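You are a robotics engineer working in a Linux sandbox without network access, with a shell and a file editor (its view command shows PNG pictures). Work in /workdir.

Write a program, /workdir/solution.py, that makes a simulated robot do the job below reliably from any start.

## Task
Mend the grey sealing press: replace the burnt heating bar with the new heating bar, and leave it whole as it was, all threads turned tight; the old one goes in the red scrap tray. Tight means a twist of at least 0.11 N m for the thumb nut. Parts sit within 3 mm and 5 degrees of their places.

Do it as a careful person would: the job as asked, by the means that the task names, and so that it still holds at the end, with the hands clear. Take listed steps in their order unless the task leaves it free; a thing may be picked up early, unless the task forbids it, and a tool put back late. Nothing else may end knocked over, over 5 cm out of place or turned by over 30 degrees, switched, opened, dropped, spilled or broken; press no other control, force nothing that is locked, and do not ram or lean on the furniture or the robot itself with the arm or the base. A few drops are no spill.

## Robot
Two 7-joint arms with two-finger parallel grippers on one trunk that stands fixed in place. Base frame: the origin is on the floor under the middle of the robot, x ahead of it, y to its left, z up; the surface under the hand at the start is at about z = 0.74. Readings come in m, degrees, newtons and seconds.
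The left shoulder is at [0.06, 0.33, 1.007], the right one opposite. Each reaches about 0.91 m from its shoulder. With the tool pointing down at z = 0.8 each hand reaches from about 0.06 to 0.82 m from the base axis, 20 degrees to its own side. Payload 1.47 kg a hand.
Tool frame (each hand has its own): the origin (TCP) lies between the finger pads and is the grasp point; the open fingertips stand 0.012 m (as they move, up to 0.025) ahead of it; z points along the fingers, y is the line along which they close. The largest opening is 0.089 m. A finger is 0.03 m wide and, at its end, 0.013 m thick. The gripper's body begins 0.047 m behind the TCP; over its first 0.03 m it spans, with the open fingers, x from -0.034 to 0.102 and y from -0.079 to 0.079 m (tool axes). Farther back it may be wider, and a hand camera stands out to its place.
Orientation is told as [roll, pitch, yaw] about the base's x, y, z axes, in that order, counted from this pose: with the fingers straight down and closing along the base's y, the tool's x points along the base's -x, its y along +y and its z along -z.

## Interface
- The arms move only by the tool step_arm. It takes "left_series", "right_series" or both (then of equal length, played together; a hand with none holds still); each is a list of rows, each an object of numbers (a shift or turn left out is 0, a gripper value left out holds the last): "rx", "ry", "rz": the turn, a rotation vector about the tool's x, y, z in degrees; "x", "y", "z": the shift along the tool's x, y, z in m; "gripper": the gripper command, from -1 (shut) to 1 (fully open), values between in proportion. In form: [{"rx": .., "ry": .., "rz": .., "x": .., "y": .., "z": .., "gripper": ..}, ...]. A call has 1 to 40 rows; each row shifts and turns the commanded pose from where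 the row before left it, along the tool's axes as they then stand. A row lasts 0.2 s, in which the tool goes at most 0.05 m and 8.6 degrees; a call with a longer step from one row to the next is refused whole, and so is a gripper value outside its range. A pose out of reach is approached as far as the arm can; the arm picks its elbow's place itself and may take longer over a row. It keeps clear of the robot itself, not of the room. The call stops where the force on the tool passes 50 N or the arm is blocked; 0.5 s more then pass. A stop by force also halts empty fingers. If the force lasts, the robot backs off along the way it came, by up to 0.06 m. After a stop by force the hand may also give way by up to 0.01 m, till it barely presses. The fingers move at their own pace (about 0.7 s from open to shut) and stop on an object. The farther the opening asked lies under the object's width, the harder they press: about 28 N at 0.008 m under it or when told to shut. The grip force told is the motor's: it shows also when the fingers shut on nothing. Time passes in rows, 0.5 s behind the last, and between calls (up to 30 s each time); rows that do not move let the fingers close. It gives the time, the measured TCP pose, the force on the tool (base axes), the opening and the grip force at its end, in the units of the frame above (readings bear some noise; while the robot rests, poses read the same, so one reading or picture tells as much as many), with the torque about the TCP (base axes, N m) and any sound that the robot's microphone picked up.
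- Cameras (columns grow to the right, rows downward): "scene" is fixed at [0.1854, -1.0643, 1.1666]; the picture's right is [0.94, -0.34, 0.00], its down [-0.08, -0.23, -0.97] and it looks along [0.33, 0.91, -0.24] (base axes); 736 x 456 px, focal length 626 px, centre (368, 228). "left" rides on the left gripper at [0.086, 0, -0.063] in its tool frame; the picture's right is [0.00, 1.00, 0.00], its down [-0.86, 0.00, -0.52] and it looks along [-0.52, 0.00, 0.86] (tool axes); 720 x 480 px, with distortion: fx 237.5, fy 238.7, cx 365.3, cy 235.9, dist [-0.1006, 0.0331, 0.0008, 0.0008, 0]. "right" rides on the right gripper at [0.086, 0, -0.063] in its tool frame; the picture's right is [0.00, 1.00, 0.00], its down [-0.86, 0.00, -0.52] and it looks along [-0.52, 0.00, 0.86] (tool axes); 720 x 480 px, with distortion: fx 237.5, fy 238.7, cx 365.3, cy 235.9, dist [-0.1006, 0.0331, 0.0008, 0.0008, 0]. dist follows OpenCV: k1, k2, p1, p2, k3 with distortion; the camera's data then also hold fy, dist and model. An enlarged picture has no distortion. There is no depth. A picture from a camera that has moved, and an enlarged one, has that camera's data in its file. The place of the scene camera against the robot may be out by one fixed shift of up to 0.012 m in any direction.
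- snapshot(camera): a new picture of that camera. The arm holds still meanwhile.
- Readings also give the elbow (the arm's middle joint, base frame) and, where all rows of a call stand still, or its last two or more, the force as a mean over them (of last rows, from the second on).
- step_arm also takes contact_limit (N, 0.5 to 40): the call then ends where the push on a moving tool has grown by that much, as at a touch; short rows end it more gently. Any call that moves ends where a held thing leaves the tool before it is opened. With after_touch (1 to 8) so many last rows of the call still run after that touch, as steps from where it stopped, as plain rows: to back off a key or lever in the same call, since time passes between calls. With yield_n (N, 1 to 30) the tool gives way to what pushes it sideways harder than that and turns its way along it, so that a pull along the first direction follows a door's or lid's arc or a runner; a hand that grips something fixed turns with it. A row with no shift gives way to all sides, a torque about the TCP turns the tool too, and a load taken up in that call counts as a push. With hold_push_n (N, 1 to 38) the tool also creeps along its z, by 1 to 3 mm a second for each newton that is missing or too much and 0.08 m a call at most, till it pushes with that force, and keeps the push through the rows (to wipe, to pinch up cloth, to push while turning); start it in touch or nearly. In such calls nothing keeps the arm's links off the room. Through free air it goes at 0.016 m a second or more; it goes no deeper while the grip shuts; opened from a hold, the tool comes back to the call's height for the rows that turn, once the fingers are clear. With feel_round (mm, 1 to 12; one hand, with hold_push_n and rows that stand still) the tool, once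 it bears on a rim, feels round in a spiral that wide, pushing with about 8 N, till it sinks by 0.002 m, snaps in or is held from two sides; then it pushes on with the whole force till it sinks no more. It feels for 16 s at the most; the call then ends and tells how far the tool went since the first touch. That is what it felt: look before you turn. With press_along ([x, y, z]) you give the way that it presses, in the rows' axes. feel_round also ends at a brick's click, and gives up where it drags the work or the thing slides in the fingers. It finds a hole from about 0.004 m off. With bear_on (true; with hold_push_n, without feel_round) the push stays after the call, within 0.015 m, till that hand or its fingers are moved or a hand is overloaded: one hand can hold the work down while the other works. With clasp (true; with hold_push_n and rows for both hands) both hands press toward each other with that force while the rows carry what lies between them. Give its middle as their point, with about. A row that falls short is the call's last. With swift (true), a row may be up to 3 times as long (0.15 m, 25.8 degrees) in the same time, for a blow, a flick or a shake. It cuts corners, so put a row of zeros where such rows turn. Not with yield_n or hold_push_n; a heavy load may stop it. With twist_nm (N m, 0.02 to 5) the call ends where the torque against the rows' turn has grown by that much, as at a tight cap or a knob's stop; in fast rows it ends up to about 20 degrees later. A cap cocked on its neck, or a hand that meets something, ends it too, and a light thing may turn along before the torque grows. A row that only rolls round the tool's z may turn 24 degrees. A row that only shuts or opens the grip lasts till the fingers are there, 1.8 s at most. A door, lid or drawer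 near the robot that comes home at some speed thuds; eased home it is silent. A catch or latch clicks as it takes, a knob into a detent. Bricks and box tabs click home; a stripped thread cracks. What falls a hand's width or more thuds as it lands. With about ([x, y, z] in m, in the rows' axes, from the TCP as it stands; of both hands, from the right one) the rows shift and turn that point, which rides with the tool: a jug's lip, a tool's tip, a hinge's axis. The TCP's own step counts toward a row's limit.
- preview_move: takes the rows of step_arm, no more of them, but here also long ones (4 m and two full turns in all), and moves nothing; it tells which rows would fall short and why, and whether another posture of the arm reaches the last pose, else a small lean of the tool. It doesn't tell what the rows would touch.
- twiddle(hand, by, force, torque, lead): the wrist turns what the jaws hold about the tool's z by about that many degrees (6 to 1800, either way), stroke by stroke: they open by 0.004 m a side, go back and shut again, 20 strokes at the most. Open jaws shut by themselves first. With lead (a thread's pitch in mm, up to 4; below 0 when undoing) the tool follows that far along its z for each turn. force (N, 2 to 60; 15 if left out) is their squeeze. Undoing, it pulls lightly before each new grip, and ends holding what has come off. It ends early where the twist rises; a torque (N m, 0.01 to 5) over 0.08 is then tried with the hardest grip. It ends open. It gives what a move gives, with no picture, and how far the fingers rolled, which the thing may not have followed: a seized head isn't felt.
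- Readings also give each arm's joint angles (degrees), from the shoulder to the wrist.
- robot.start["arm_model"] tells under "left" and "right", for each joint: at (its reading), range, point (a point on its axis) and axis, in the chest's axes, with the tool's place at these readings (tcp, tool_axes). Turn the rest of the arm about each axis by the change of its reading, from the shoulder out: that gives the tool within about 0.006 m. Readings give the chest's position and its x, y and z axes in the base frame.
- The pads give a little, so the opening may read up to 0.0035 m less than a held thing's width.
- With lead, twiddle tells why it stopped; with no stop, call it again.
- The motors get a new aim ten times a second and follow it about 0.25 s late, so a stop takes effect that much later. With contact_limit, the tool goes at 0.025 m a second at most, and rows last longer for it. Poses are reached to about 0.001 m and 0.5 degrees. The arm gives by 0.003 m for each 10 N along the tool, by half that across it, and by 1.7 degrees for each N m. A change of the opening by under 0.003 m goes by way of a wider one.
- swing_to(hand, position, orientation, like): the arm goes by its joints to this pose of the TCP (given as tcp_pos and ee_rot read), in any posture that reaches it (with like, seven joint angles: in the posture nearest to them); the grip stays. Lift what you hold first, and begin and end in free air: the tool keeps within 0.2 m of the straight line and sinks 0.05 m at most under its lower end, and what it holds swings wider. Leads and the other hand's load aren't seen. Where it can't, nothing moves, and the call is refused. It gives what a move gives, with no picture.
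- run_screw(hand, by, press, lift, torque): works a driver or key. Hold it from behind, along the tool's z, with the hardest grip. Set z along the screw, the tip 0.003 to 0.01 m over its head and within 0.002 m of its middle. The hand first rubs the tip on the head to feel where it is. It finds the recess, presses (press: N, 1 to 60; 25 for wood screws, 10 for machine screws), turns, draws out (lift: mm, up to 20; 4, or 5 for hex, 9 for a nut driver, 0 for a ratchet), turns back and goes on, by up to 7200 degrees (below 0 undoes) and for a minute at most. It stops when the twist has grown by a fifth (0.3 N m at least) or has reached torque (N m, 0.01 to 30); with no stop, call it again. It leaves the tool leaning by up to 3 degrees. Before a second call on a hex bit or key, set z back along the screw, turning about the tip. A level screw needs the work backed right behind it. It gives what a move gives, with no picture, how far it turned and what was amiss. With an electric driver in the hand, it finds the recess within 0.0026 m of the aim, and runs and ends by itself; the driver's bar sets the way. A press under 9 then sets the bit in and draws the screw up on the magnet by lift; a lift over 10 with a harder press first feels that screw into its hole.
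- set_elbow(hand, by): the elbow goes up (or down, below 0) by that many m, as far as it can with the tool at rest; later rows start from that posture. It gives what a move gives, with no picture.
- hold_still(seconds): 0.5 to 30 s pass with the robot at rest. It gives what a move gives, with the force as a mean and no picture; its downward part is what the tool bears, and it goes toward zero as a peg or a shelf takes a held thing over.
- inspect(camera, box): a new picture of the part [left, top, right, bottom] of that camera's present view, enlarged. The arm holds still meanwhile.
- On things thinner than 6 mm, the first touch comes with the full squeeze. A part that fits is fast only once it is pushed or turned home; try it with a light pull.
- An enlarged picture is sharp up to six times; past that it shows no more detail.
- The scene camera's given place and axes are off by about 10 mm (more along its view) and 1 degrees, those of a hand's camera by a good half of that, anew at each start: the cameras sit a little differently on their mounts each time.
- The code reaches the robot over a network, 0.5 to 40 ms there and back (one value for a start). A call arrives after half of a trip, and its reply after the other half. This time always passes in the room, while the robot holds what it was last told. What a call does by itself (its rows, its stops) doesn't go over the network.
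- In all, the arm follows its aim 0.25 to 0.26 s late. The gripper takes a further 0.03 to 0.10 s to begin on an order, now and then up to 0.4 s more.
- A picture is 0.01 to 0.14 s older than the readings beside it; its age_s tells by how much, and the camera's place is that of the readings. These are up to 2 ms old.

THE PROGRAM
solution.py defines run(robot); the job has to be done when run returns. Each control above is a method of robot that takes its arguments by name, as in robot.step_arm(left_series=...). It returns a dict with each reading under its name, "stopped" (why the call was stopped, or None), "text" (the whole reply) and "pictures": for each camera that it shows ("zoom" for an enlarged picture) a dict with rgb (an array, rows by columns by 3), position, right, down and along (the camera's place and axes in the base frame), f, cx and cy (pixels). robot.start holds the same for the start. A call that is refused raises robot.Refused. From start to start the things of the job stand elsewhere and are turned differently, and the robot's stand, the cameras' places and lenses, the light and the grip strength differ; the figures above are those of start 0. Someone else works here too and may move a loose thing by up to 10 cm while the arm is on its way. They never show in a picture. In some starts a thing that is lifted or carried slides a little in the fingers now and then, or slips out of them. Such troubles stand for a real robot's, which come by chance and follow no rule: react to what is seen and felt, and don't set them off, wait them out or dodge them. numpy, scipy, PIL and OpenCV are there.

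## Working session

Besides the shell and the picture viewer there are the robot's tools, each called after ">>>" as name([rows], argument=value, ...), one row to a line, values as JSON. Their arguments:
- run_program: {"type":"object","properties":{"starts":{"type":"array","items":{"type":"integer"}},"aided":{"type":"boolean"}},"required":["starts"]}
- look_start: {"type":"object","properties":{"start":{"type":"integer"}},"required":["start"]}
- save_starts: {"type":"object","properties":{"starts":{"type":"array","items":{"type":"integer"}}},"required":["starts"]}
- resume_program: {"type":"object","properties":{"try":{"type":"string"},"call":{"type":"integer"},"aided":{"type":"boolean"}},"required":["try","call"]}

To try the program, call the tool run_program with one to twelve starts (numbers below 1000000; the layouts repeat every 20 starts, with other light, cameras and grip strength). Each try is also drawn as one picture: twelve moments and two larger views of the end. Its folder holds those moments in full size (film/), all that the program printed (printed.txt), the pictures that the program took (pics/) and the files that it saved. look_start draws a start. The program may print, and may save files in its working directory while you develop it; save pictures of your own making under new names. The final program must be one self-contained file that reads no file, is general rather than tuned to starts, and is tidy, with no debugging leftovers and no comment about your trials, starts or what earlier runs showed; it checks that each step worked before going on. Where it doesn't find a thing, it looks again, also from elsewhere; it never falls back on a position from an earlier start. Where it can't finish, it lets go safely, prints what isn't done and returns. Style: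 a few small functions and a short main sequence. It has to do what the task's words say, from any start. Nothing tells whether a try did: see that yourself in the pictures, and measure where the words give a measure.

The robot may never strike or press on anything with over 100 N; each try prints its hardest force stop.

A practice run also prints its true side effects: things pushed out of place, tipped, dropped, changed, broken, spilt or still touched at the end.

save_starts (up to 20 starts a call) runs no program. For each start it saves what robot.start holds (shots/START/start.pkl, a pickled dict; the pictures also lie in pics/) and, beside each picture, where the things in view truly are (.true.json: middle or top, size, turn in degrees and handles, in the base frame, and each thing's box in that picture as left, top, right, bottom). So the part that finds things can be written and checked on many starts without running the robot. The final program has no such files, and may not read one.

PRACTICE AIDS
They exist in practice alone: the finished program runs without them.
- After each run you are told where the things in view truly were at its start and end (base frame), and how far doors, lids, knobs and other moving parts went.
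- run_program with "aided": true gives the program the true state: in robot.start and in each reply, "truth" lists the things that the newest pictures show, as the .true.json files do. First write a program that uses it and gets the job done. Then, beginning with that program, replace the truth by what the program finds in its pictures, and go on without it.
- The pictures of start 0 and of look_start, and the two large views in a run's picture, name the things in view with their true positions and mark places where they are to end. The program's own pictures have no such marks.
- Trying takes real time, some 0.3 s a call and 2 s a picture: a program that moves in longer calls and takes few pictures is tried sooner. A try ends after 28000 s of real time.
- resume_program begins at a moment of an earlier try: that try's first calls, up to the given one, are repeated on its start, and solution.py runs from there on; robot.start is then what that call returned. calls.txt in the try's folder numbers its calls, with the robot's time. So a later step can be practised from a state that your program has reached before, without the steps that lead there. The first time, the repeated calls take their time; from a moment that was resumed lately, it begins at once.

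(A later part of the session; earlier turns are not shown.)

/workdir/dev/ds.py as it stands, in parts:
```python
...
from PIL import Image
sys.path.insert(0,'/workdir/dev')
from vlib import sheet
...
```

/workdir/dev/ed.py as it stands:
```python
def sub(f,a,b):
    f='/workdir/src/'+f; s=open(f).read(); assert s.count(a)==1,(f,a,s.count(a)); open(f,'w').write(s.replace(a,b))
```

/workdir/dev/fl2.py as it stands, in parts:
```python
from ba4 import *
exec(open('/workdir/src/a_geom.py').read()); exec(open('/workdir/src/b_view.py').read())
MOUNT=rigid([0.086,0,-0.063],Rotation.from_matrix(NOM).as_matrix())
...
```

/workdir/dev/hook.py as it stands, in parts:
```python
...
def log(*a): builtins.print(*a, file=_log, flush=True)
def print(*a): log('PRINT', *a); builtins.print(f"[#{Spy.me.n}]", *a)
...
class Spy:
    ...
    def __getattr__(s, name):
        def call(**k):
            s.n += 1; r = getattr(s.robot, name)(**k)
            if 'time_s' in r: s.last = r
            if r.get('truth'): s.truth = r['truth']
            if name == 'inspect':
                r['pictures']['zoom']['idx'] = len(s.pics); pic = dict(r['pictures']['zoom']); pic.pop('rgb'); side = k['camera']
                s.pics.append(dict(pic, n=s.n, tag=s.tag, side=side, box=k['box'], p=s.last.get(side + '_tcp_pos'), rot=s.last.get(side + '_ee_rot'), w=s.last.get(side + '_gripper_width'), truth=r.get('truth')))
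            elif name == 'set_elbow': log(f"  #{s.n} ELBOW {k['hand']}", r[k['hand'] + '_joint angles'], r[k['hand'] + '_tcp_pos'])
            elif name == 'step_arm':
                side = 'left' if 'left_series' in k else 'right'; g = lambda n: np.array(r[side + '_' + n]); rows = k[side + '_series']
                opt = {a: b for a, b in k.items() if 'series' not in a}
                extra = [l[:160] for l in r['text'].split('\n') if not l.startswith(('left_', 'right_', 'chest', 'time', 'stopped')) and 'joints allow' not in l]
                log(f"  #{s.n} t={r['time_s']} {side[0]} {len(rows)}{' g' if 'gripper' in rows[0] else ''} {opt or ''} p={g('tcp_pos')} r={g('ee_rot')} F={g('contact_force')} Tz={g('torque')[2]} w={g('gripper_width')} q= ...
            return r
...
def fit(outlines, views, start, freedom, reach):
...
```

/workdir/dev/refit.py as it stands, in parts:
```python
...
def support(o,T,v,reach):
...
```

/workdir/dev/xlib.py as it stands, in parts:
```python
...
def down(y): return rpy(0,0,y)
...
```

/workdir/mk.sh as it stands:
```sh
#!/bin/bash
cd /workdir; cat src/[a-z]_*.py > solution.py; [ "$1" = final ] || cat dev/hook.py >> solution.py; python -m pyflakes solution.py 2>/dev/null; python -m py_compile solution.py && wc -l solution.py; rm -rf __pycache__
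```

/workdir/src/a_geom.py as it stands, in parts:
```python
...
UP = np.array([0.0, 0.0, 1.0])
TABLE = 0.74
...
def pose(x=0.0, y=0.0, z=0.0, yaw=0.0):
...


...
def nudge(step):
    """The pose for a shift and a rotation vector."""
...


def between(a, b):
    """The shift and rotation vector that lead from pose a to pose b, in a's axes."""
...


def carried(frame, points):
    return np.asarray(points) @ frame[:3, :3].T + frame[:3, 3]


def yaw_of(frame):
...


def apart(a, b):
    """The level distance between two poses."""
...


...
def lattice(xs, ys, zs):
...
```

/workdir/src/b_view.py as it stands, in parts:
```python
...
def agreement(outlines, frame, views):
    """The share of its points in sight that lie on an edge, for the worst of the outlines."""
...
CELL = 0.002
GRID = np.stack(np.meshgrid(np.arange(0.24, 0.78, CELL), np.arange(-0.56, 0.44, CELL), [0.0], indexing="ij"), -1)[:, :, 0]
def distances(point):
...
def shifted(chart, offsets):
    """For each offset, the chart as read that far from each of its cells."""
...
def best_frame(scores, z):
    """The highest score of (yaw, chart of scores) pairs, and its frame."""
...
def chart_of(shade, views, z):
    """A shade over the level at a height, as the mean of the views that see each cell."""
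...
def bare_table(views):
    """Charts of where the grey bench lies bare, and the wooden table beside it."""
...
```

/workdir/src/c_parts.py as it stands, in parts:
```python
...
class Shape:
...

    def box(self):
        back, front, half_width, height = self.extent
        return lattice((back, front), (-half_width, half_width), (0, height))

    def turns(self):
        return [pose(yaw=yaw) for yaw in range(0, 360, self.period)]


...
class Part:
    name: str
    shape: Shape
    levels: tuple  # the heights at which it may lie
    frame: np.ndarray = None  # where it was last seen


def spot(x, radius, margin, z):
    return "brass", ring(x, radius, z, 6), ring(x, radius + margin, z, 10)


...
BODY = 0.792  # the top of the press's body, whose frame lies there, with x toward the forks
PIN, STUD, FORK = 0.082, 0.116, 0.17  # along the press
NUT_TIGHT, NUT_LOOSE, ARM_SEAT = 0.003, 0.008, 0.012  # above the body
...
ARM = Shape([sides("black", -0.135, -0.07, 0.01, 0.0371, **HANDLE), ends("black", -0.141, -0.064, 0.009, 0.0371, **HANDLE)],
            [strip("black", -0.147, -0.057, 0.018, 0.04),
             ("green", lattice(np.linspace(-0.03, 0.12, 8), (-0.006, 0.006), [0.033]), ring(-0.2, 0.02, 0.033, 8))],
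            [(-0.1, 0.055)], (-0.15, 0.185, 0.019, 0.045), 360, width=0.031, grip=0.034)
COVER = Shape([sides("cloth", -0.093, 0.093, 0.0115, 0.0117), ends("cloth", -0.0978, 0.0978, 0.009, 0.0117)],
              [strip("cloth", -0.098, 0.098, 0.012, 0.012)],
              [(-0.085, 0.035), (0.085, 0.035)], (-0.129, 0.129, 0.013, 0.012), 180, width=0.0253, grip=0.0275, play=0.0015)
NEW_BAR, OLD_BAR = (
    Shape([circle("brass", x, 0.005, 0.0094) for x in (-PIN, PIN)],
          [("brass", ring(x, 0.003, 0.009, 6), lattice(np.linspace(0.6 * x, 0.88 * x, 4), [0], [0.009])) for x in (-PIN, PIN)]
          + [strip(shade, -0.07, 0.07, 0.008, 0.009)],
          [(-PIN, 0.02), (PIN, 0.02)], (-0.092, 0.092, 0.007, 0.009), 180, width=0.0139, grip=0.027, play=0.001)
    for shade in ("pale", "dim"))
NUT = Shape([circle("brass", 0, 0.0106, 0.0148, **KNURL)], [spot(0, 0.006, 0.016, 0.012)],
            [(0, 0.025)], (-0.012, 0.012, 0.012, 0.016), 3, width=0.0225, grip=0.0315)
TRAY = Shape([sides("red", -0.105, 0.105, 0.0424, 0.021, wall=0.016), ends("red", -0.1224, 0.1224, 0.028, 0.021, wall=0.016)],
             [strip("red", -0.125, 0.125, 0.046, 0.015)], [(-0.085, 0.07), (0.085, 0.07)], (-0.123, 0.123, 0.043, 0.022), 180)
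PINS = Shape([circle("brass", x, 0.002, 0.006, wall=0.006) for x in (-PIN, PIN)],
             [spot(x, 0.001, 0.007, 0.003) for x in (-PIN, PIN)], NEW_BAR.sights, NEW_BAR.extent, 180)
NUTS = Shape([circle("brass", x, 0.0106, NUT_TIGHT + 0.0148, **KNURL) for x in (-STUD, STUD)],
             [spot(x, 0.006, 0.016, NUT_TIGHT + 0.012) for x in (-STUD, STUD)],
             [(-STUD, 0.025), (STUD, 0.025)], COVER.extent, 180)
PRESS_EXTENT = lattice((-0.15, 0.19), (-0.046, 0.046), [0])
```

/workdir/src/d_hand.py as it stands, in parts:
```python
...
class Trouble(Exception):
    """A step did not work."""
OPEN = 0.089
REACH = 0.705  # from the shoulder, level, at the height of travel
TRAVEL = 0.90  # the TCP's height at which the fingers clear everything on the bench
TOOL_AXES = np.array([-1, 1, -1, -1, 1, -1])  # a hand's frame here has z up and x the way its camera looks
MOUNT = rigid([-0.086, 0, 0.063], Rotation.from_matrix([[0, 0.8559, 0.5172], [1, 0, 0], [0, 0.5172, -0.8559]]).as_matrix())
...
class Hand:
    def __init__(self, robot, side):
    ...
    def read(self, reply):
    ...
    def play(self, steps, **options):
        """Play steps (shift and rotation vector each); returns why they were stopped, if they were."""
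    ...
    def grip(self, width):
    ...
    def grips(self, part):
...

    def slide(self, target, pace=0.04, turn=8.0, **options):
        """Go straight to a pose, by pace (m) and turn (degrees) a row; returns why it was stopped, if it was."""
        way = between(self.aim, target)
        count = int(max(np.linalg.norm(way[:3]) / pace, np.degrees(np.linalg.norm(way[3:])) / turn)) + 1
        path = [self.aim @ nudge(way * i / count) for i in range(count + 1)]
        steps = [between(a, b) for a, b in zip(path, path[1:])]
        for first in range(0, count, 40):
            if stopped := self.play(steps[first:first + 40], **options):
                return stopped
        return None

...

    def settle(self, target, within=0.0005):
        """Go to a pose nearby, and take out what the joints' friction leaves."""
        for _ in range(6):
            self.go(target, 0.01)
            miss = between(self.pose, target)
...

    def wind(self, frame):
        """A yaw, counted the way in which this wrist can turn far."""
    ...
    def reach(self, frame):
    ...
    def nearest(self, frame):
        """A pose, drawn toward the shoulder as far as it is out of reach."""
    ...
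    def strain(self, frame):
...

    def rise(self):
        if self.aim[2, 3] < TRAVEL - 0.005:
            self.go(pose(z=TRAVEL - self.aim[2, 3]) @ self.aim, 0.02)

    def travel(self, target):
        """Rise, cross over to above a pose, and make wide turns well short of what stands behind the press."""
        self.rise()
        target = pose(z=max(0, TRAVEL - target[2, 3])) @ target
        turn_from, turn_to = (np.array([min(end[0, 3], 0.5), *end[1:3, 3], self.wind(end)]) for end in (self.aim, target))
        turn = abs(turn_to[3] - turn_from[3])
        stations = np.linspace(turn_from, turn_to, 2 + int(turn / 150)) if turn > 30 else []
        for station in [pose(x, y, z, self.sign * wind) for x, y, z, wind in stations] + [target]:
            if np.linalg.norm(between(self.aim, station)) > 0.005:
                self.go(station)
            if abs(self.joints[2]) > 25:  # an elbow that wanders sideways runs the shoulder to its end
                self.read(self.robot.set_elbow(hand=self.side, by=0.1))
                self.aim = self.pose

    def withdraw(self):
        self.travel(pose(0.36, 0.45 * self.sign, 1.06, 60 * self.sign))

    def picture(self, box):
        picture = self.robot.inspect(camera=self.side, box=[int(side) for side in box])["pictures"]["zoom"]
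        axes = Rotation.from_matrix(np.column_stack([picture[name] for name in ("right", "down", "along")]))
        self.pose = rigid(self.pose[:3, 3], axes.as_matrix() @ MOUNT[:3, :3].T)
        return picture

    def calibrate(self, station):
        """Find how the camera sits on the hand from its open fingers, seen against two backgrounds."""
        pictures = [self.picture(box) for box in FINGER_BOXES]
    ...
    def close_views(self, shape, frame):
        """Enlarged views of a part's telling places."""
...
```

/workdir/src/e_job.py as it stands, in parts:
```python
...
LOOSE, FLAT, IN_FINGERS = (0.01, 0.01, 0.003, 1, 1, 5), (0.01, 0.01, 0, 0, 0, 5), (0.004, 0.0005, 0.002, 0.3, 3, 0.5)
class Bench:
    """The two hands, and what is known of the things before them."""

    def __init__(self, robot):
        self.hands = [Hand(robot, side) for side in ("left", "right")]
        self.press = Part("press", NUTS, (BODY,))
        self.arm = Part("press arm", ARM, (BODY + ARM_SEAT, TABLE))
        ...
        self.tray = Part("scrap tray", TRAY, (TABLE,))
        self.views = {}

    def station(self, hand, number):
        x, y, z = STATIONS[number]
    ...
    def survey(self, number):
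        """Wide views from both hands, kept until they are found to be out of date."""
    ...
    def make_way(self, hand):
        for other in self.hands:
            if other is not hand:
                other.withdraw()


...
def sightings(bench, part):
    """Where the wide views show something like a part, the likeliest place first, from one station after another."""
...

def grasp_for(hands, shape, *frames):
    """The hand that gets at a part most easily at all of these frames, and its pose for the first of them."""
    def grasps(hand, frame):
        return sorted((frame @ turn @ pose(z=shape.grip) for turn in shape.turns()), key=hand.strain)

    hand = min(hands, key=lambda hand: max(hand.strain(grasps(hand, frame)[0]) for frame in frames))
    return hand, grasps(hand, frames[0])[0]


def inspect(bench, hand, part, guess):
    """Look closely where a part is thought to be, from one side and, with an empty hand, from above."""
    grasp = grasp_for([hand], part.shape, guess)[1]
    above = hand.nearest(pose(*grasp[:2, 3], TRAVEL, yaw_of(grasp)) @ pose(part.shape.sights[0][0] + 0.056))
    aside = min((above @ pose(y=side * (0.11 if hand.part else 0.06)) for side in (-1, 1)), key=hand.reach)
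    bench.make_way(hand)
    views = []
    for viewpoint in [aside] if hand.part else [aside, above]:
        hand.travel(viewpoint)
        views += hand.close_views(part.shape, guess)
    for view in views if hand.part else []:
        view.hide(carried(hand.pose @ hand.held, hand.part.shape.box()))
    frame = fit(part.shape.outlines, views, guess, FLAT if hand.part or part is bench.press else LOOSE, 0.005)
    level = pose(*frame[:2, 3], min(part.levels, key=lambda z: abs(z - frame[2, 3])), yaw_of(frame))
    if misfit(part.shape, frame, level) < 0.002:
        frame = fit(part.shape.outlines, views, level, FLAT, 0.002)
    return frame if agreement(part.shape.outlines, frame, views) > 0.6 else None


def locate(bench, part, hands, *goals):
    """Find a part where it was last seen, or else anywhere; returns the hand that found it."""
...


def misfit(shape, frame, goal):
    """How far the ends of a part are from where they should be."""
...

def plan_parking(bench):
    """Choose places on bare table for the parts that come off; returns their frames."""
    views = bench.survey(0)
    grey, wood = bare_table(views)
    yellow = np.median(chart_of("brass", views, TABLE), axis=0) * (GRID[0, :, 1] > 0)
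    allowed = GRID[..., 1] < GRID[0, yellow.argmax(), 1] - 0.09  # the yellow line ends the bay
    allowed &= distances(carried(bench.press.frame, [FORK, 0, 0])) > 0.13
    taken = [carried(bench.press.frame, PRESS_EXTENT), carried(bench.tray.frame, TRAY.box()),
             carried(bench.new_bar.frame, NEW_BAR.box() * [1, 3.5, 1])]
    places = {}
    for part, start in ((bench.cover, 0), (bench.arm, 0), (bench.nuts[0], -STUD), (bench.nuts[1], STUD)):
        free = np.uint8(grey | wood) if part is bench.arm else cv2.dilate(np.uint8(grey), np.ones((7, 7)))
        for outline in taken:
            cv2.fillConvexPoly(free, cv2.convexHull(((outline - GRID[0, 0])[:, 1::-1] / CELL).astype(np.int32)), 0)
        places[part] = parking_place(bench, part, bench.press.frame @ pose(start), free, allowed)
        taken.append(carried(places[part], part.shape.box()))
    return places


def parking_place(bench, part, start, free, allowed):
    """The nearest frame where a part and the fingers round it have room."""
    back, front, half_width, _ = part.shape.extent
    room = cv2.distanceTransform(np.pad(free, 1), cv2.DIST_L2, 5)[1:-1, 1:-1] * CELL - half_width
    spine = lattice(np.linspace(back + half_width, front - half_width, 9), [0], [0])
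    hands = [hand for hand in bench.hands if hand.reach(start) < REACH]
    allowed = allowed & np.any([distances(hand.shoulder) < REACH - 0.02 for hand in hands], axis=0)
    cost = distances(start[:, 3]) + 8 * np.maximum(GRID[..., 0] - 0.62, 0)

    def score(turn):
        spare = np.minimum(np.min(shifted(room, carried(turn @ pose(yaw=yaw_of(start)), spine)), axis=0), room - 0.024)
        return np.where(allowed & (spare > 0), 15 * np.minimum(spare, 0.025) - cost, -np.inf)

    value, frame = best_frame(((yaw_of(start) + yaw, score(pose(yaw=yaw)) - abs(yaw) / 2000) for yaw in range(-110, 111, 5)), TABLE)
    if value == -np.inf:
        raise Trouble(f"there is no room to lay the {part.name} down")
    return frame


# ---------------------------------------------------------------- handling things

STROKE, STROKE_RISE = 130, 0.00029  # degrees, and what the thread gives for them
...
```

```bash
cd /workdir; cp -r src src_018; cat > /tmp/e.py <<'EOF'
import sys; sys.path.insert(0,'/workdir/dev')
from ed import sub
import re
f='/workdir/src/d_hand.py'; s=open(f).read()
a=s.index("    def slide(self"); b=s.index("    def settle(self")
s=s[:a]+'''    def slide(self, *targets, pace=0.04, roll=8.0, **options):
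        """Go straight from pose to pose, by pace (m) or roll (degrees) a row; returns why it was stopped, if it was."""
        path = [self.aim]
        for target in targets:
            way = between(path[-1], target)
            turn = roll if np.abs(way[:5]).max() < 1e-6 else min(roll, 8.0)
            path += stages(path[-1], target, pace, turn)
        steps = [between(a, b) for a, b in zip(path, path[1:])]
        for first in range(0, len(steps), 40):
            if stopped := self.play(steps[first:first + 40], **options):
                return stopped
        return None

    def go(self, *targets, **options):
        stopped = self.slide(*targets, **options)
        if stopped or np.linalg.norm(between(self.pose, targets[-1])[:3]) > 0.008:
            self.aim = self.pose
            raise Trouble(f"the {self.side} hand fell short: {stopped or 'out of reach'}")

'''+s[b:]
s=s.replace("self.go(target, 0.01)","self.go(target, pace=0.01)")
a=s.index("    def rise(self"); b=s.index("    def picture(self")
s=s[:a]+'''    def rise(self):
        if self.aim[2, 3] < TRAVEL - 0.005:
            self.go(pose(z=TRAVEL - self.aim[2, 3]) @ self.aim, pace=0.02)

    def route(self, target):
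        """Poses that lead to a target and make wide turns well short of what stands behind the press."""
        turn_from, turn_to = (np.array([min(end[0, 3], 0.5), *end[1:3, 3], self.wind(end)]) for end in (self.aim, target))
        turn = abs(turn_to[3] - turn_from[3])
        stations = np.linspace(turn_from, turn_to, 2 + int(turn / 150)) if turn > 30 else []
        return [pose(x, y, z, self.sign * wind) for x, y, z, wind in stations] + [target]

    def travel(self, target):
        """Rise and cross over to above a pose."""
        self.rise()
        target = pose(z=max(0, TRAVEL - target[2, 3])) @ target
        if np.linalg.norm(between(self.aim, target)) > 0.005:
            self.go(*self.route(target))
            self.aim = self.aim @ nudge(0.3 * between(self.aim, self.pose))

    def withdraw(self):
        """Go aside, and there bring back an elbow that has wandered."""
        home = pose(0.36, 0.45 * self.sign, 1.06, 60 * self.sign)
        self.travel(home)
        if abs(self.joints[2]) > 20:
            self.read(self.robot.swing_to(hand=self.side, position=home[:3, 3].tolist(),
                                          orientation=[0, 0, yaw_of(home)], like=HOME_JOINTS))
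            self.aim = self.pose

'''+s[b:]
s=s.replace('TOOL_AXES = ','HOME_JOINTS = [-22, -31, 0, 130, 0, 81, -142]\nTOOL_AXES = ',1)
open(f,'w').write(s)
sub('a_geom.py','def carried(frame, points):','''def stages(start, end, pace, turn):
    """Poses on the straight way to an end, at most pace (m) and turn (degrees) apart."""
    way = between(start, end)
    count = int(max(np.linalg.norm(way[:3]) / pace, np.degrees(np.linalg.norm(way[3:])) / turn)) + 1
    return [start @ nudge(way * (i + 1) / count) for i in range(count)]


def carried(frame, points):''')
sub('c_parts.py','''    def turns(self):''','''    def spine(self):
        back, front, half_width, _ = self.extent
        return lattice(np.linspace(back + half_width, front - half_width, 11), [0], [0])

    def turns(self):''')
sub('c_parts.py','''    frame: np.ndarray = None  # where it was last seen
''','''    frame: np.ndarray = None  # where it was last seen
    parking: np.ndarray = None  # where it is laid down meanwhile
''')
sub('c_parts.py','''PRESS_EXTENT = lattice((-0.15, 0.19), (-0.046, 0.046), [0])''','''BODY_EXTENT, FORKS_EXTENT = (-0.15, 0.19, 0.046, 0.019), (0.157, 0.19, 0.03, 0.047)''')
sub('c_parts.py','''    def box(self):
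        back, front, half_width, height = self.extent
        return lattice((back, front), (-half_width, half_width), (0, height))

''','''''')
sub('c_parts.py','''def spot(x,''','''def corners(extent):
    back, front, half_width, height = extent
    return lattice((back, front), (-half_width, half_width), (0, height))


def spot(x,''')

f='/workdir/src/e_job.py'; s=open(f).read()
s=s.replace("        self.views = {}\n","        self.views = {}\n        self.bay = None  # the y at which the bench ends, and that of its yellow line\n")
s=s.replace('''            if other is not hand:
''','''            if other is not hand or abs(hand.joints[2]) > 45:
''')
a=s.index("def grasp_for("); b=s.index("def locate(")
s=s[:a]+'''def grasp_for(hands, shape, *frames):
    """The hand that gets at a part most easily at all of these frames, and its pose for the first of them."""
    def grasps(hand, frame):
        return sorted((frame @ turn @ pose(z=shape.grip) for turn in shape.turns()), key=hand.strain)

    hand = min(hands, key=lambda hand: max(hand.strain(grasps(hand, frame)[0]) for frame in frames))
    return hand, grasps(hand, frames[0])[0]


def inspect(bench, hand, part, guess):
    """Look closely where a part is thought to be, from one side and from above."""
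    grasp = grasp_for([hand], part.shape, guess)[1]
    above = hand.nearest(pose(*grasp[:2, 3], TRAVEL, yaw_of(grasp)) @ pose(part.shape.sights[0][0] + 0.056))
    aside = min((above @ pose(y=side * 0.06) for side in (-1, 1)), key=hand.reach)
    bench.make_way(hand)
    views = []
    for viewpoint in (aside, above):
        hand.travel(viewpoint)
        views += hand.close_views(part.shape, guess)
    frame = fit(part.shape.outlines, views, guess, FLAT if part is bench.press else LOOSE, 0.005)
    level = pose(*frame[:2, 3], min(part.levels, key=lambda z: abs(z - frame[2, 3])), yaw_of(frame))
    if misfit(part.shape, frame, level) < 0.002:
        frame = fit(part.shape.outlines, views, level, FLAT, 0.002)
    return frame if agreement(part.shape.outlines, frame, views) > 0.6 else None


'''+s[b:]
a=s.index("def plan_parking("); 
s=s[:a]+'''def plan_parking(bench):
    """Choose places on bare table for the parts that come off."""
    views = bench.survey(0)
    grey, wood = bare_table(views)
    yellow = np.median(chart_of("brass", views, TABLE), axis=0) * (GRID[0, :, 1] > 0)
    bench.bay = GRID[grey, 1].min(), GRID[0, yellow.argmax(), 1]
    allowed = (GRID[..., 1] < bench.bay[1] - 0.09) & (distances(carried(bench.press.frame, [FORK, 0, 0])) > 0.13)
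    taken = [carried(bench.press.frame, corners(BODY_EXTENT)), carried(bench.tray.frame, corners(TRAY.extent)),
             carried(bench.new_bar.frame, corners(NEW_BAR.extent) * [1, 3.5, 1])]
    for part, start in ((bench.cover, 0), (bench.arm, 0), (bench.nuts[0], -STUD), (bench.nuts[1], STUD)):
        free = np.uint8(grey | wood) if part is bench.arm else cv2.dilate(np.uint8(grey), np.ones((7, 7)))
        for outline in taken:
            cv2.fillConvexPoly(free, cv2.convexHull(((outline - GRID[0, 0])[:, 1::-1] / CELL).astype(np.int32)), 0)
        part.parking = parking_place(bench, part, bench.press.frame @ pose(start), free, allowed)
        taken.append(carried(part.parking, corners(part.shape.extent)))


def parking_place(bench, part, start, free, allowed):
    """The nearest frame where a part and the fingers round it have room."""
    room = cv2.distanceTransform(np.pad(free, 1), cv2.DIST_L2, 5)[1:-1, 1:-1] * CELL - part.shape.extent[2]
    hands = [hand for hand in bench.hands if hand.reach(start) < REACH]
    allowed = allowed & np.any([distances(hand.shoulder) < REACH - 0.02 for hand in hands], axis=0)
    cost = distances(start[:, 3]) + 8 * np.maximum(GRID[..., 0] - 0.62, 0)

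    def score(turn):
        spine = carried(turn @ pose(yaw=yaw_of(start)), part.shape.spine())
        spare = np.minimum(np.min(shifted(room, spine), axis=0), room - 0.024)
        return np.where(allowed & (spare > 0), 15 * np.minimum(spare, 0.025) - cost, -np.inf)

    value, frame = best_frame(((yaw_of(start) + yaw, score(pose(yaw=yaw)) - abs(yaw) / 2000) for yaw in range(-110, 111, 5)), TABLE)
    if value == -np.inf:
        raise Trouble(f"there is no room to lay the {part.name} down")
    return frame


# ---------------------------------------------------------------- handling things

STROKE, STROKE_RISE = 130, 0.00029  # degrees, and what the thread gives for them
NUT_GRIP = BODY + 0.0395  # the TCP's height at a nut on its stud: the fingertips just clear the cover


def reach_down(hand, grasp, opening):
    hand.travel(grasp)
    hand.grip(opening)
    hand.go(pose(z=0.025) @ grasp, pace=0.01, contact_limit=10)
    hand.settle(pose(z=0.025) @ grasp, 0.001)
    if hand.slide(grasp, pace=0.004, contact_limit=6):
        if hand.pose[2, 3] > grasp[2, 3] + 0.003:
            raise Trouble("the fingers met something on their way down")
        hand.go(pose(z=0.002) @ hand.aim)


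def let_go(hand):
    hand.part = None
    if hand.width < OPEN - 0.005:
        hand.grip(min(OPEN, max(hand.width + 0.014, 0.03)))
    hand.rise()
    hand.grip(OPEN)


def stroke_ends(hand, nut):
    """The hand's poses at a nut on its stud, turned fully clockwise and fully anticlockwise."""
    return [pose(*nut.frame[:2, 3], NUT_GRIP, 75 * hand.sign + way * STROKE / 2) for way in (-1, 1)]


def grip_nut(hand, nut, at):
    if hand.width < 0.028:
        hand.grip(0.031)
    hand.go(at, roll=19)
    hand.grip(0)
    if not hand.grips(nut):
        raise Trouble("the fingers missed the thumb nut")


def comes_free(hand):
    """Pull lightly on what is gripped."""
    here, height = hand.aim, hand.pose[2, 3]
    hand.play([np.r_[0.002 * UP, 0, 0, 0]] * 2 + [np.zeros(6)] * 3)
    if hand.force[2] > -2.5 and hand.pose[2, 3] > height + 0.002:
        return True
    hand.go(here)
    return False


def unscrew(hand, nut):
    """Turn a nut till it is off its thread, and keep hold of it."""
    start, end = stroke_ends(hand, nut)
    reach_down(hand, start, 0.035)
    hand.settle(start)
    for count in range(30):
        grip_nut(hand, nut, start)
        hand.go(end, roll=15)
        if nut.frame[2, 3] + (count + 3) * STROKE_RISE > BODY + NUT_LOOSE and comes_free(hand):
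            return
    raise Trouble("the thumb nut does not come off")


def screw_down(bench, nut):
    """Run a nut down its stud, tighten it, and check that it bears the twist and sits low."""
    hand = locate(bench, nut, bench.hands)
    end, start = stroke_ends(hand, nut)
    reach_down(hand, pose(z=0.003) @ start, 0.035)
    hand.settle(pose(z=0.003) @ start)
    for count in range(30):
        rise, push = (0.003, 0.0015) if count < 3 else (0, 0)  # a push starts the thread
        grip_nut(hand, nut, pose(z=rise) @ start)
        hand.go(pose(z=rise - push) @ start) if push else None
        if hand.slide(pose(z=rise - push) @ end, roll=12, twist_nm=0.12):
            break
    for _ in range(4):
        grip_nut(hand, nut, start)
        tight = hand.slide(start @ pose(yaw=-60), roll=2, twist_nm=0.19) and abs(np.degrees(between(start, hand.pose)[5])) < 20
        if tight:
            break
    let_go(hand)
    locate(bench, nut, [hand])
    if not tight or nut.frame[2, 3] > BODY + NUT_TIGHT + 0.002:
        raise Trouble("the thumb nut is not tight")


def pick(bench, hand, part):
    """Take a part from where it was just seen, and lift it off its seat."""
    if part.shape is NUT and min(apart(part.frame, bench.press.frame @ pose(x)) for x in (-STUD, STUD)) < 0.005:
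        unscrew(hand, part)
        part.frame = pose(*part.frame[:2, 3], BODY + NUT_LOOSE)
    else:
        reach_down(hand, grasp_for([hand], part.shape, part.frame)[1], part.shape.width + 0.02)
        hand.grip(0)
        if not hand.grips(part):
            raise Trouble(f"the fingers missed the {part.name}")
    hand.part, hand.held = part, pose(z=-part.shape.grip)
    hand.go(pose(z=0.02) @ hand.aim, pace=0.003, contact_limit=14)


def floor_under(bench, part, frame):
    """The height of the tallest thing that may stand under a part at a frame."""
    spine = carried(frame, part.shape.spine())
    tops = [TABLE + (TRAY.extent[3] if bench.bay[0] < spine[:, 1].min() and spine[:, 1].max() < bench.bay[1] else 0.1)]
    things = [(bench.press.frame, BODY_EXTENT), (bench.press.frame, FORKS_EXTENT), (bench.arm.frame, ARM.extent)]
    for place, (back, front, half_width, height) in things[:2 if part is bench.arm else 3]:
        x, y, _ = carried(np.linalg.inv(place), spine).T
        if np.any((x > back - 0.03) & (x < front + 0.03) & (np.abs(y) < half_width + 0.03)):
            tops.append(place[2, 3] + height)
    return max(tops)


def carry(bench, hand, target):
    """Take the held part to above a pose of the hand, no higher than it needs to clear what lies on the way."""
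    path = [hand.aim]
    for station in hand.route(target):
        path += stages(path[-1], station, 0.02, 7)
    floors = np.pad([floor_under(bench, hand.part, at @ hand.held) for at in path], 1, "edge")
    floors = np.max([floors[:-2], floors[1:-1], floors[2:]], axis=0)
    clearance = 0.012 + 0.12 * hand.part.shape.extent[1]
    hand.go(*(pose(z=floor + clearance - (at @ hand.held)[2, 3]) @ at for at, floor in zip(path, floors)), pace=0.025)


def put(bench, hand, goal, seated):
    """Lower the held part to a frame, by sight and then by touch, and let go of it there."""
    shape = hand.part.shape
    goal = min((goal @ turn for turn in shape.turns()),
               key=lambda frame: hand.strain(frame) + abs(hand.wind(frame) - hand.wind(hand.aim)) / 3000)
    clear = pose(z=0.035 if shape is ARM else 0.02)
    carry(bench, hand, goal @ np.linalg.inv(hand.held))
    hand.go(clear @ goal @ np.linalg.inv(hand.held), pace=0.01, contact_limit=6)
    if seated:
        views = hand.close_views(shape, hand.pose @ hand.held)
        frame = fit(shape.outlines, views, hand.pose @ hand.held, IN_FINGERS, 0.005)
        if agreement(shape.outlines, frame, views) > 0.2:
            hand.held = np.linalg.inv(hand.pose) @ frame
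        hand.settle(clear @ goal @ np.linalg.inv(hand.held))
    target = goal @ np.linalg.inv(hand.held)
    touched = hand.slide(pose(z=-0.008) @ target, pace=0.002, contact_limit=4)
    if seated and hand.pose[2, 3] > target[2, 3] + 0.002:
        hand.play([np.zeros(6)] * 3, hold_push_n=4, feel_round=4)
    if seated and (not touched or hand.pose[2, 3] > target[2, 3] + 0.003):
        raise Trouble(f"the {hand.part.name} does not go down into its place")
    hand.part.frame = goal
    let_go(hand)


def move(bench, part, support, place):
    """Bring a part to a place, given in the frame of a support or (without one) in the base frame, and check it."""
    def goal():
        return support.frame @ place if support else place

    def in_place():
        return misfit(part.shape, part.frame, goal()) < (0.0025 if support is bench.press else 0.02)

    hand = locate(bench, part, bench.hands, goal())
    if in_place():
        return
    if support is bench.tray or support and part.frame[2, 3] < BODY - 0.01:
        locate(bench, support, [hand])
        hand = locate(bench, part, bench.hands, goal())
    pick(bench, hand, part)
    put(bench, hand, goal(), seated=support is bench.press)
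    locate(bench, part, [hand])
    if not in_place():
        raise Trouble(f"the {part.name} is not in its place")


# ---------------------------------------------------------------- the job

ATTEMPTS = 6


def empty_hands(bench):
    """Lay aside what a hand still holds, and take the fingers off the work."""
    for hand in bench.hands:
        if hand.part:
            hand.go(pose(z=0.02) @ hand.aim, pace=0.003, contact_limit=14)
            put(bench, hand, hand.part.parking, seated=False)
        let_go(hand)


def persist(step, bench, *arguments):
    """Do a step, starting it afresh where it goes wrong."""
    for attempt in range(ATTEMPTS):
        try:
            if attempt:
                empty_hands(bench)
            return step(bench, *arguments)
        except (Trouble, bench.robot.Refused) as trouble:
            if attempt == ATTEMPTS - 1:
                raise
            print(f"{trouble}; trying again")


def look_round(bench):
    """Calibrate the cameras, find the press, the new bar and the tray, and plan where to lay parts down."""
    for hand in bench.hands:
        hand.calibrate(bench.station(hand, 0))
    bench.arm.frame = next(sightings(bench, bench.arm))
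    bench.press.frame = pose(*bench.arm.frame[:2, 3], BODY, yaw_of(bench.arm.frame))
    for part in (bench.new_bar, bench.tray):
        part.frame = next(sightings(bench, part))
    bench.new_bar.parking, bench.old_bar.parking = bench.new_bar.frame, bench.tray.frame @ pose(z=0.004)
    plan_parking(bench)


def find_press(bench, shape):
    bench.press.shape = shape
    locate(bench, bench.press, bench.hands)


def mend(bench):
    press = bench.press
    persist(look_round, bench)
    persist(move, bench, bench.arm, None, bench.arm.parking)
    persist(find_press, bench, NUTS)
    for nut, x in zip(bench.nuts, (-STUD, STUD)):
        nut.frame = press.frame @ pose(x, 0, NUT_TIGHT)
    for nut in bench.nuts:
        persist(move, bench, nut, None, nut.parking)
    bench.cover.frame = bench.old_bar.frame = press.frame
    persist(move, bench, bench.cover, None, bench.cover.parking)
    persist(move, bench, bench.old_bar, bench.tray, pose(z=0.004))
    press.shape = PINS
    persist(move, bench, bench.new_bar, press, pose())
    press.shape = NEW_BAR
    persist(move, bench, bench.cover, press, pose())
    press.shape = COVER
    for nut, x in zip(bench.nuts, (-STUD, STUD)):
        persist(move, bench, nut, press, pose(x, 0, NUT_LOOSE))
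        persist(screw_down, bench, nut)
    press.shape = NUTS
    persist(move, bench, bench.arm, press, pose(z=ARM_SEAT))


def clear_hands(bench):
    empty_hands(bench)
    for hand in bench.hands:
        hand.withdraw()


def run(robot):
    bench = Bench(robot)
    try:
        mend(bench)
        print("The press is mended.")
    except (Trouble, robot.Refused) as trouble:
        print(f"The press is not mended: {trouble}")
    persist(clear_hands, bench)
'''
s=s.replace("    def __init__(self, robot):\n        self.hands","    def __init__(self, robot):\n        self.robot = robot\n        self.hands")
open(f,'w').write(s)
h='/workdir/dev/hook.py'; s=open(h).read()
s=s.replace("""elif name == 'set_elbow': log(f"  #{s.n} ELBOW""","""elif name == 'swing_to': log(f"  #{s.n} SWING""")
open(h,'w').write(s)
EOF
python /tmp/e.py; ./mk.sh
```

```text
952 solution.py
```

```bash
cd /workdir; python - <<'EOF'
import sys; sys.path.insert(0,'/workdir/dev')
from ed import sub
sub('e_job.py','''        hand.go(pose(z=rise - push) @ start) if push else None
''','''        if push:
            hand.go(pose(z=rise - push) @ start)
''')
EOF
./mk.sh
```

```text
953 solution.py
```

>>> run_program(starts=[100,101,103,106,112,114], aided=true)

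```text
start 100: the program ran to its end; ended at 1162 s after 826 calls; force stops 0; side effects: none; picture: runs/019_start100/film.png
truly, at the start (base frame, m): grey press body middle [0.619, 0.068, 0.789], turned -82.0 degrees; new heating bar middle [0.484, 0.02, 0.756], turned -79.0 degrees; cloth cover middle [0.626, 0.049, 0.798], turned -82.0 degrees; press arm middle [0.624, 0.064, 0.827], turned -82.0 degrees; thumb nut middle [0.609, 0.164, 0.803], turned -82.0 degrees; thumb nut middle [0.643, -0.066, 0.803], turned -82.0 degrees; scrap tray top [0.567, -0.23, 0.744], turned 178.0 degrees; yellow sample cone middle [0.437, 0.315, 0.806], turned -90.0 degrees; blue sample cone middle [0.513, 0.315, 0.806], turned -90.0 degrees; red sample cone middle [0.589, 0.315, 0.806], turned -90.0 degrees; red scrap tray middle [0.567, -0.23, 0.751], turned 178.0 degrees; cone carrier middle [0.551, 0.315, 0.782], turned -90.0 degrees; card rest middle [0.484, 0.02, 0.746], turned -79.0 degrees; green sample cone middle [0.665, 0.315, 0.806], turned -90.0 degrees; toothpick pot middle [0.426, 0.47, 0.769], turned -90.0 degrees; leaflet middle [0.828, -0.058, 0.873], turned -93.0 degrees
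truly, at the end (base frame, m): grey press body middle [0.618, 0.068, 0.789], turned -82.0 degrees; new heating bar middle [0.625, 0.049, 0.796], turned -82.0 degrees; cloth cover middle [0.625, 0.048, 0.798], turned -82.0 degrees; press arm middle [0.623, 0.063, 0.827], turned -82.0 degrees; thumb nut middle [0.608, 0.163, 0.803], turned -62.0 degrees; thumb nut middle [0.641, -0.066, 0.803], turned -62.0 degrees; burnt heating bar middle [0.567, -0.229, 0.748], turned -2.0 degrees; scrap tray top [0.567, -0.23, 0.744], turned 178.0 degrees; yellow sample cone middle [0.437, 0.315, 0.806], turned -90.0 degrees; toothpick pot middle [0.426, 0.47, 0.769], turned -90.0 degrees; blue sample cone middle [0.513, 0.315, 0.806], turned -90.0 degrees; green t-shirt middle [0.406, -0.585, 0.762]; red sample cone middle [0.589, 0.315, 0.806], turned -90.0 degrees; cone carrier middle [0.551, 0.315, 0.782], turned -90.0 degrees; stand plinth middle [0.587, 0.53, 0.752], turned -90.0 degrees; green sample cone middle [0.665, 0.315, 0.806], turned -90.0 degrees
[#418] the fingers met something on their way down; trying again
[#823] The press is mended.

start 101: the program ran to its end; ended at 1683 s after 1101 calls; force stops 0; side effects: none; picture: runs/019_start101/film.png
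truly, at the start (base frame, m): grey press body middle [0.537, 0.101, 0.789], turned -77.0 degrees; new heating bar middle [0.385, 0.078, 0.756], turned -96.0 degrees; cloth cover middle [0.546, 0.083, 0.798], turned -77.0 degrees; press arm middle [0.542, 0.097, 0.827], turned -77.0 degrees; thumb nut middle [0.52, 0.196, 0.803], turned -77.0 degrees; thumb nut middle [0.572, -0.03, 0.803], turned -77.0 degrees; scrap tray top [0.496, -0.171, 0.744], turned 162.0 degrees; yellow sample cone middle [0.387, 0.365, 0.806], turned -90.0 degrees; blue sample cone middle [0.463, 0.365, 0.806], turned -90.0 degrees; red sample cone middle [0.539, 0.365, 0.806], turned -90.0 degrees; cone carrier middle [0.501, 0.365, 0.782], turned -90.0 degrees; green sample cone middle [0.615, 0.365, 0.806], turned -90.0 degrees; red scrap tray middle [0.496, -0.171, 0.751], turned 162.0 degrees; card rest middle [0.385, 0.078, 0.746], turned -96.0 degrees; toothpick pot middle [0.376, 0.52, 0.769], turned -90.0 degrees; leaflet middle [0.789, -0.05, 0.873], turned -93.0 degrees
truly, at the end (base frame, m): grey press body middle [0.536, 0.1, 0.789], turned -77.0 degrees; new heating bar middle [0.545, 0.082, 0.796], turned -77.0 degrees; cloth cover middle [0.544, 0.081, 0.798], turned -77.0 degrees; press arm middle [0.526, -0.106, 0.759], turned -14.0 degrees; thumb nut middle [0.518, 0.194, 0.803], turned -47.0 degrees; thumb nut middle [0.571, -0.031, 0.803], turned -49.0 degrees; burnt heating bar middle [0.497, -0.17, 0.748], turned -18.0 degrees; scrap tray top [0.496, -0.171, 0.744], turned 162.0 degrees; yellow sample cone middle [0.387, 0.365, 0.806], turned -90.0 degrees; blue sample cone middle [0.463, 0.365, 0.806], turned -90.0 degrees; toothpick pot middle [0.376,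 0.52, 0.769], turned -90.0 degrees; red sample cone middle [0.539, 0.365, 0.806], turned -90.0 degrees; green t-shirt middle [0.356, -0.535, 0.762]; cone carrier middle [0.501, 0.365, 0.782], turned -90.0 degrees; green sample cone middle [0.615, 0.365, 0.806], turned -90.0 degrees; stand plinth middle [0.537, 0.58, 0.752], turned -90.0 degrees
[#790] the press arm does not go down into its place; trying again
[#828] the press arm slipped out of the right hand; trying again
[#897] the press arm is not to be found; trying again
[#963] the press arm is not to be found; trying again
[#1032] the press arm is not to be found; trying again
[#1098] The press is not mended: the press arm is not to be found

start 103: the program ran to its end; ended at 1399 s after 936 calls; force stops 0; side effects: none; picture: runs/019_start103/film.png
truly, at the start (base frame, m): grey press body middle [0.615, -0.041, 0.789], turned -88.0 degrees; new heating bar middle [0.474, 0.069, 0.756], turned -62.0 degrees; cloth cover middle [0.619, -0.061, 0.798], turned -88.0 degrees; press arm middle [0.619, -0.046, 0.827], turned -88.0 degrees; thumb nut middle [0.616, 0.055, 0.803], turned -88.0 degrees; thumb nut middle [0.623, -0.177, 0.803], turned -88.0 degrees; scrap tray top [0.442, -0.162, 0.744], turned -59.0 degrees; yellow sample cone middle [0.387, 0.315, 0.806], turned -90.0 degrees; red scrap tray middle [0.442, -0.162, 0.751], turned -59.0 degrees; blue sample cone middle [0.463, 0.315, 0.806], turned -90.0 degrees; card rest middle [0.474, 0.069, 0.746], turned -62.0 degrees; red sample cone middle [0.539, 0.315, 0.806], turned -90.0 degrees; cone carrier middle [0.501, 0.315, 0.782], turned -90.0 degrees; green sample cone middle [0.615, 0.315, 0.806], turned -90.0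 degrees; red checked tea towel middle [0.593, -0.567, 0.759]; green t-shirt middle [0.356, -0.585, 0.762]
truly, at the end (base frame, m): grey press body middle [0.605, -0.045, 0.789], turned -85.0 degrees; new heating bar middle [0.61, -0.065, 0.796], turned -85.0 degrees; cloth cover middle [0.611, -0.064, 0.798], turned -85.0 degrees; press arm middle [0.61, -0.049, 0.827], turned -85.0 degrees; thumb nut middle [0.601, 0.051, 0.803], turned -63.0 degrees; thumb nut middle [0.62, -0.181, 0.803], turned -60.0 degrees; burnt heating bar middle [0.442, -0.161, 0.748], turned -59.0 degrees; scrap tray top [0.442, -0.162, 0.744], turned -59.0 degrees; yellow sample cone middle [0.387, 0.315, 0.806], turned -90.0 degrees; blue sample cone middle [0.463, 0.315, 0.806], turned -90.0 degrees; toothpick pot middle [0.376, 0.47, 0.769], turned -90.0 degrees; red sample cone middle [0.539, 0.315, 0.806], turned -90.0 degrees; green t-shirt middle [0.356, -0.585, 0.762]; cone carrier middle [0.501, 0.315, 0.782], turned -90.0 degrees; stand plinth middle [0.537, 0.53, 0.752], turned -90.0 degrees; green sample cone middle [0.615, 0.315, 0.806], turned -90.0 degrees
[#771] the press arm is not in its place; trying again
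[#805] the press arm is not in its place; trying again
[#828] the press arm does not go down into its place; trying again
[#873] the press arm does not go down into its place; trying again
[#876] the right hand fell short: out of reach; trying again
[#932] The press is not mended: the press arm is not in its place

start 106: the program ran to its end; ended at 912 s after 702 calls; force stops 0; side effects: none; picture: runs/019_start106/film.png
truly, at the start (base frame, m): grey press body middle [0.608, 0.064, 0.789], turned -93.0 degrees; new heating bar middle [0.493, 0.186, 0.756], turned -89.0 degrees; cloth cover middle [0.611, 0.044, 0.798], turned -93.0 degrees; press arm middle [0.612, 0.059, 0.827], turned -93.0 degrees; thumb nut middle [0.616, 0.16, 0.803], turned -93.0 degrees; thumb nut middle [0.606, -0.072, 0.803], turned -93.0 degrees; scrap tray top [0.486, -0.091, 0.744], turned -88.0 degrees; yellow sample cone middle [0.487, 0.415, 0.806], turned -90.0 degrees; card rest middle [0.493, 0.186, 0.746], turned -89.0 degrees; blue sample cone middle [0.563, 0.415, 0.806], turned -90.0 degrees; red sample cone middle [0.639, 0.415, 0.806], turned -90.0 degrees; red scrap tray middle [0.486, -0.091, 0.751], turned -88.0 degrees; cone carrier middle [0.601, 0.415, 0.782], turned -90.0 degrees; green sample cone middle [0.715, 0.415, 0.806], turned -90.0 degrees
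truly, at the end (base frame, m): grey press body middle [0.608, 0.064, 0.789], turned -93.0 degrees; new heating bar middle [0.493, 0.186, 0.756], turned -89.0 degrees; cloth cover middle [0.548, 0.046, 0.752], turned -90.0 degrees; press arm middle [0.587, -0.309, 0.762], turned -5.0 degrees; thumb nut middle [0.712, 0.141, 0.748], turned -46.0 degrees; thumb nut middle [0.674, -0.206, 0.748], turned -45.0 degrees; burnt heating bar middle [0.611, 0.044, 0.796], turned -93.0 degrees; scrap tray top [0.486, -0.091, 0.744], turned -88.0 degrees; yellow sample cone middle [0.487, 0.415, 0.806], turned -90.0 degrees; blue sample cone middle [0.563, 0.415, 0.806], turned -90.0 degrees; green t-shirt middle [0.456, -0.485, 0.762]; toothpick pot middle [0.476, 0.57, 0.769], turned -90.0 degrees; red sample cone middle [0.639, 0.415, 0.806], turned -90.0 degrees; cone carrier middle [0.601, 0.415, 0.782], turned -90.0 degrees; card rest middle [0.493, 0.186, 0.746], turned -89.0 degrees; red checked tea towel middle [0.693, -0.467, 0.759]
[#240] the thumb nut slipped out of the left hand; trying again
[#292] the cloth cover slipped out of the right hand; trying again
[#375] the cloth cover is not to be found; trying again
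[#456] the cloth cover is not to be found; trying again
[#537] the cloth cover is not to be found; trying again
[#618] the cloth cover is not to be found; trying again
[#699] The press is not mended: the cloth cover is not to be found

start 112: the program ran to its end; ended at 1213 s after 847 calls; force stops 0; side effects: none; picture: runs/019_start112/film.png
truly, at the start (base frame, m): grey press body middle [0.586, 0.072, 0.789], turned -107.0 degrees; new heating bar middle [0.399, -0.007, 0.756], turned -92.0 degrees; cloth cover middle [0.584, 0.051, 0.798], turned -107.0 degrees; press arm middle [0.588, 0.066, 0.827], turned -107.0 degrees; thumb nut middle [0.617, 0.162, 0.803], turned -107.0 degrees; thumb nut middle [0.551, -0.06, 0.803], turned -107.0 degrees; scrap tray top [0.58, -0.211, 0.744], turned 172.0 degrees; yellow sample cone middle [0.437, 0.315, 0.806], turned -90.0 degrees; blue sample cone middle [0.513, 0.315, 0.806], turned -90.0 degrees; red sample cone middle [0.589, 0.315, 0.806], turned -90.0 degrees; cone carrier middle [0.551, 0.315, 0.782], turned -90.0 degrees; green sample cone middle [0.665, 0.315, 0.806], turned -90.0 degrees; card rest middle [0.399, -0.007, 0.746], turned -92.0 degrees; toothpick pot middle [0.426, 0.47, 0.769], turned -90.0 degrees; red scrap tray middle [0.58, -0.211, 0.751], turned 172.0 degrees
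truly, at the end (base frame, m): grey press body middle [0.584, 0.072, 0.789], turned -106.0 degrees; new heating bar middle [0.582, 0.051, 0.796], turned -106.0 degrees; cloth cover middle [0.583, 0.051, 0.798], turned -106.0 degrees; press arm middle [0.587, 0.066, 0.827], turned -106.0 degrees; thumb nut middle [0.615, 0.163, 0.803], turned 46.0 degrees; thumb nut middle [0.55, -0.06, 0.803], turned -84.0 degrees; burnt heating bar middle [0.582, -0.21, 0.748], turned -8.0 degrees; scrap tray top [0.58, -0.211, 0.744], turned 172.0 degrees; yellow sample cone middle [0.437, 0.315, 0.806], turned -90.0 degrees; toothpick pot middle [0.426, 0.47, 0.769], turned -90.0 degrees; blue sample cone middle [0.513, 0.315, 0.806], turned -90.0 degrees; green t-shirt middle [0.406, -0.585, 0.762]; red sample cone middle [0.589, 0.315, 0.806], turned -90.0 degrees; cone carrier middle [0.551, 0.315, 0.782], turned -90.0 degrees; stand plinth middle [0.587, 0.53, 0.752], turned -90.0 degrees; green sample cone middle [0.665, 0.315, 0.806], turned -90.0 degrees
[#475] the fingers missed the thumb nut; trying again
[#844] The press is mended.

start 114: the program ran to its end; ended at 1109 s after 788 calls; force stops 0; side effects: none; picture: runs/019_start114/film.png
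truly, at the start (base frame, m): grey press body middle [0.576, -0.116, 0.789], turned -84.0 degrees; new heating bar middle [0.524, 0.164, 0.756], turned -113.0 degrees; cloth cover middle [0.582, -0.135, 0.798], turned -84.0 degrees; press arm middle [0.581, -0.12, 0.827], turned -84.0 degrees; thumb nut middle [0.571, -0.02, 0.803], turned -84.0 degrees; thumb nut middle [0.593, -0.251, 0.803], turned -84.0 degrees; scrap tray top [0.415, -0.141, 0.744], turned -90.0 degrees; card rest middle [0.524, 0.164, 0.746], turned -113.0 degrees; blue sample cone middle [0.513, 0.315, 0.806], turned -90.0 degrees; red sample cone middle [0.589, 0.315, 0.806], turned -90.0 degrees; yellow sample cone middle [0.437, 0.315, 0.806], turned -90.0 degrees; green sample cone middle [0.665, 0.315, 0.806], turned -90.0 degrees; cone carrier middle [0.551, 0.315, 0.782], turned -90.0 degrees; red scrap tray middle [0.415, -0.141, 0.751], turned -90.0 degrees; green t-shirt middle [0.406, -0.585, 0.762]; leaflet middle [0.821, -0.103, 0.873], turned -86.0 degrees
truly, at the end (base frame, m): grey press body middle [0.575, -0.116, 0.789], turned -84.0 degrees; new heating bar middle [0.581, -0.135, 0.796], turned -84.0 degrees; cloth cover middle [0.581, -0.135, 0.798], turned -84.0 degrees; press arm middle [0.58, -0.12, 0.827], turned -84.0 degrees; thumb nut middle [0.568, -0.02, 0.803], turned -63.0 degrees; thumb nut middle [0.593, -0.25, 0.803], turned -61.0 degrees; burnt heating bar middle [0.416, -0.141, 0.748], turned -90.0 degrees; scrap tray top [0.415, -0.141, 0.744], turned -90.0 degrees; yellow sample cone middle [0.437, 0.315, 0.806], turned -90.0 degrees; toothpick pot middle [0.426, 0.47, 0.769], turned -90.0 degrees; blue sample cone middle [0.513, 0.315, 0.806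], turned -90.0 degrees; green t-shirt middle [0.406, -0.585, 0.762]; red sample cone middle [0.589, 0.315, 0.806], turned -90.0 degrees; cone carrier middle [0.551, 0.315, 0.782], turned -90.0 degrees; stand plinth middle [0.587, 0.53, 0.752], turned -90.0 degrees; green sample cone middle [0.665, 0.315, 0.806], turned -90.0 degrees
[#784] The press is mended.
```

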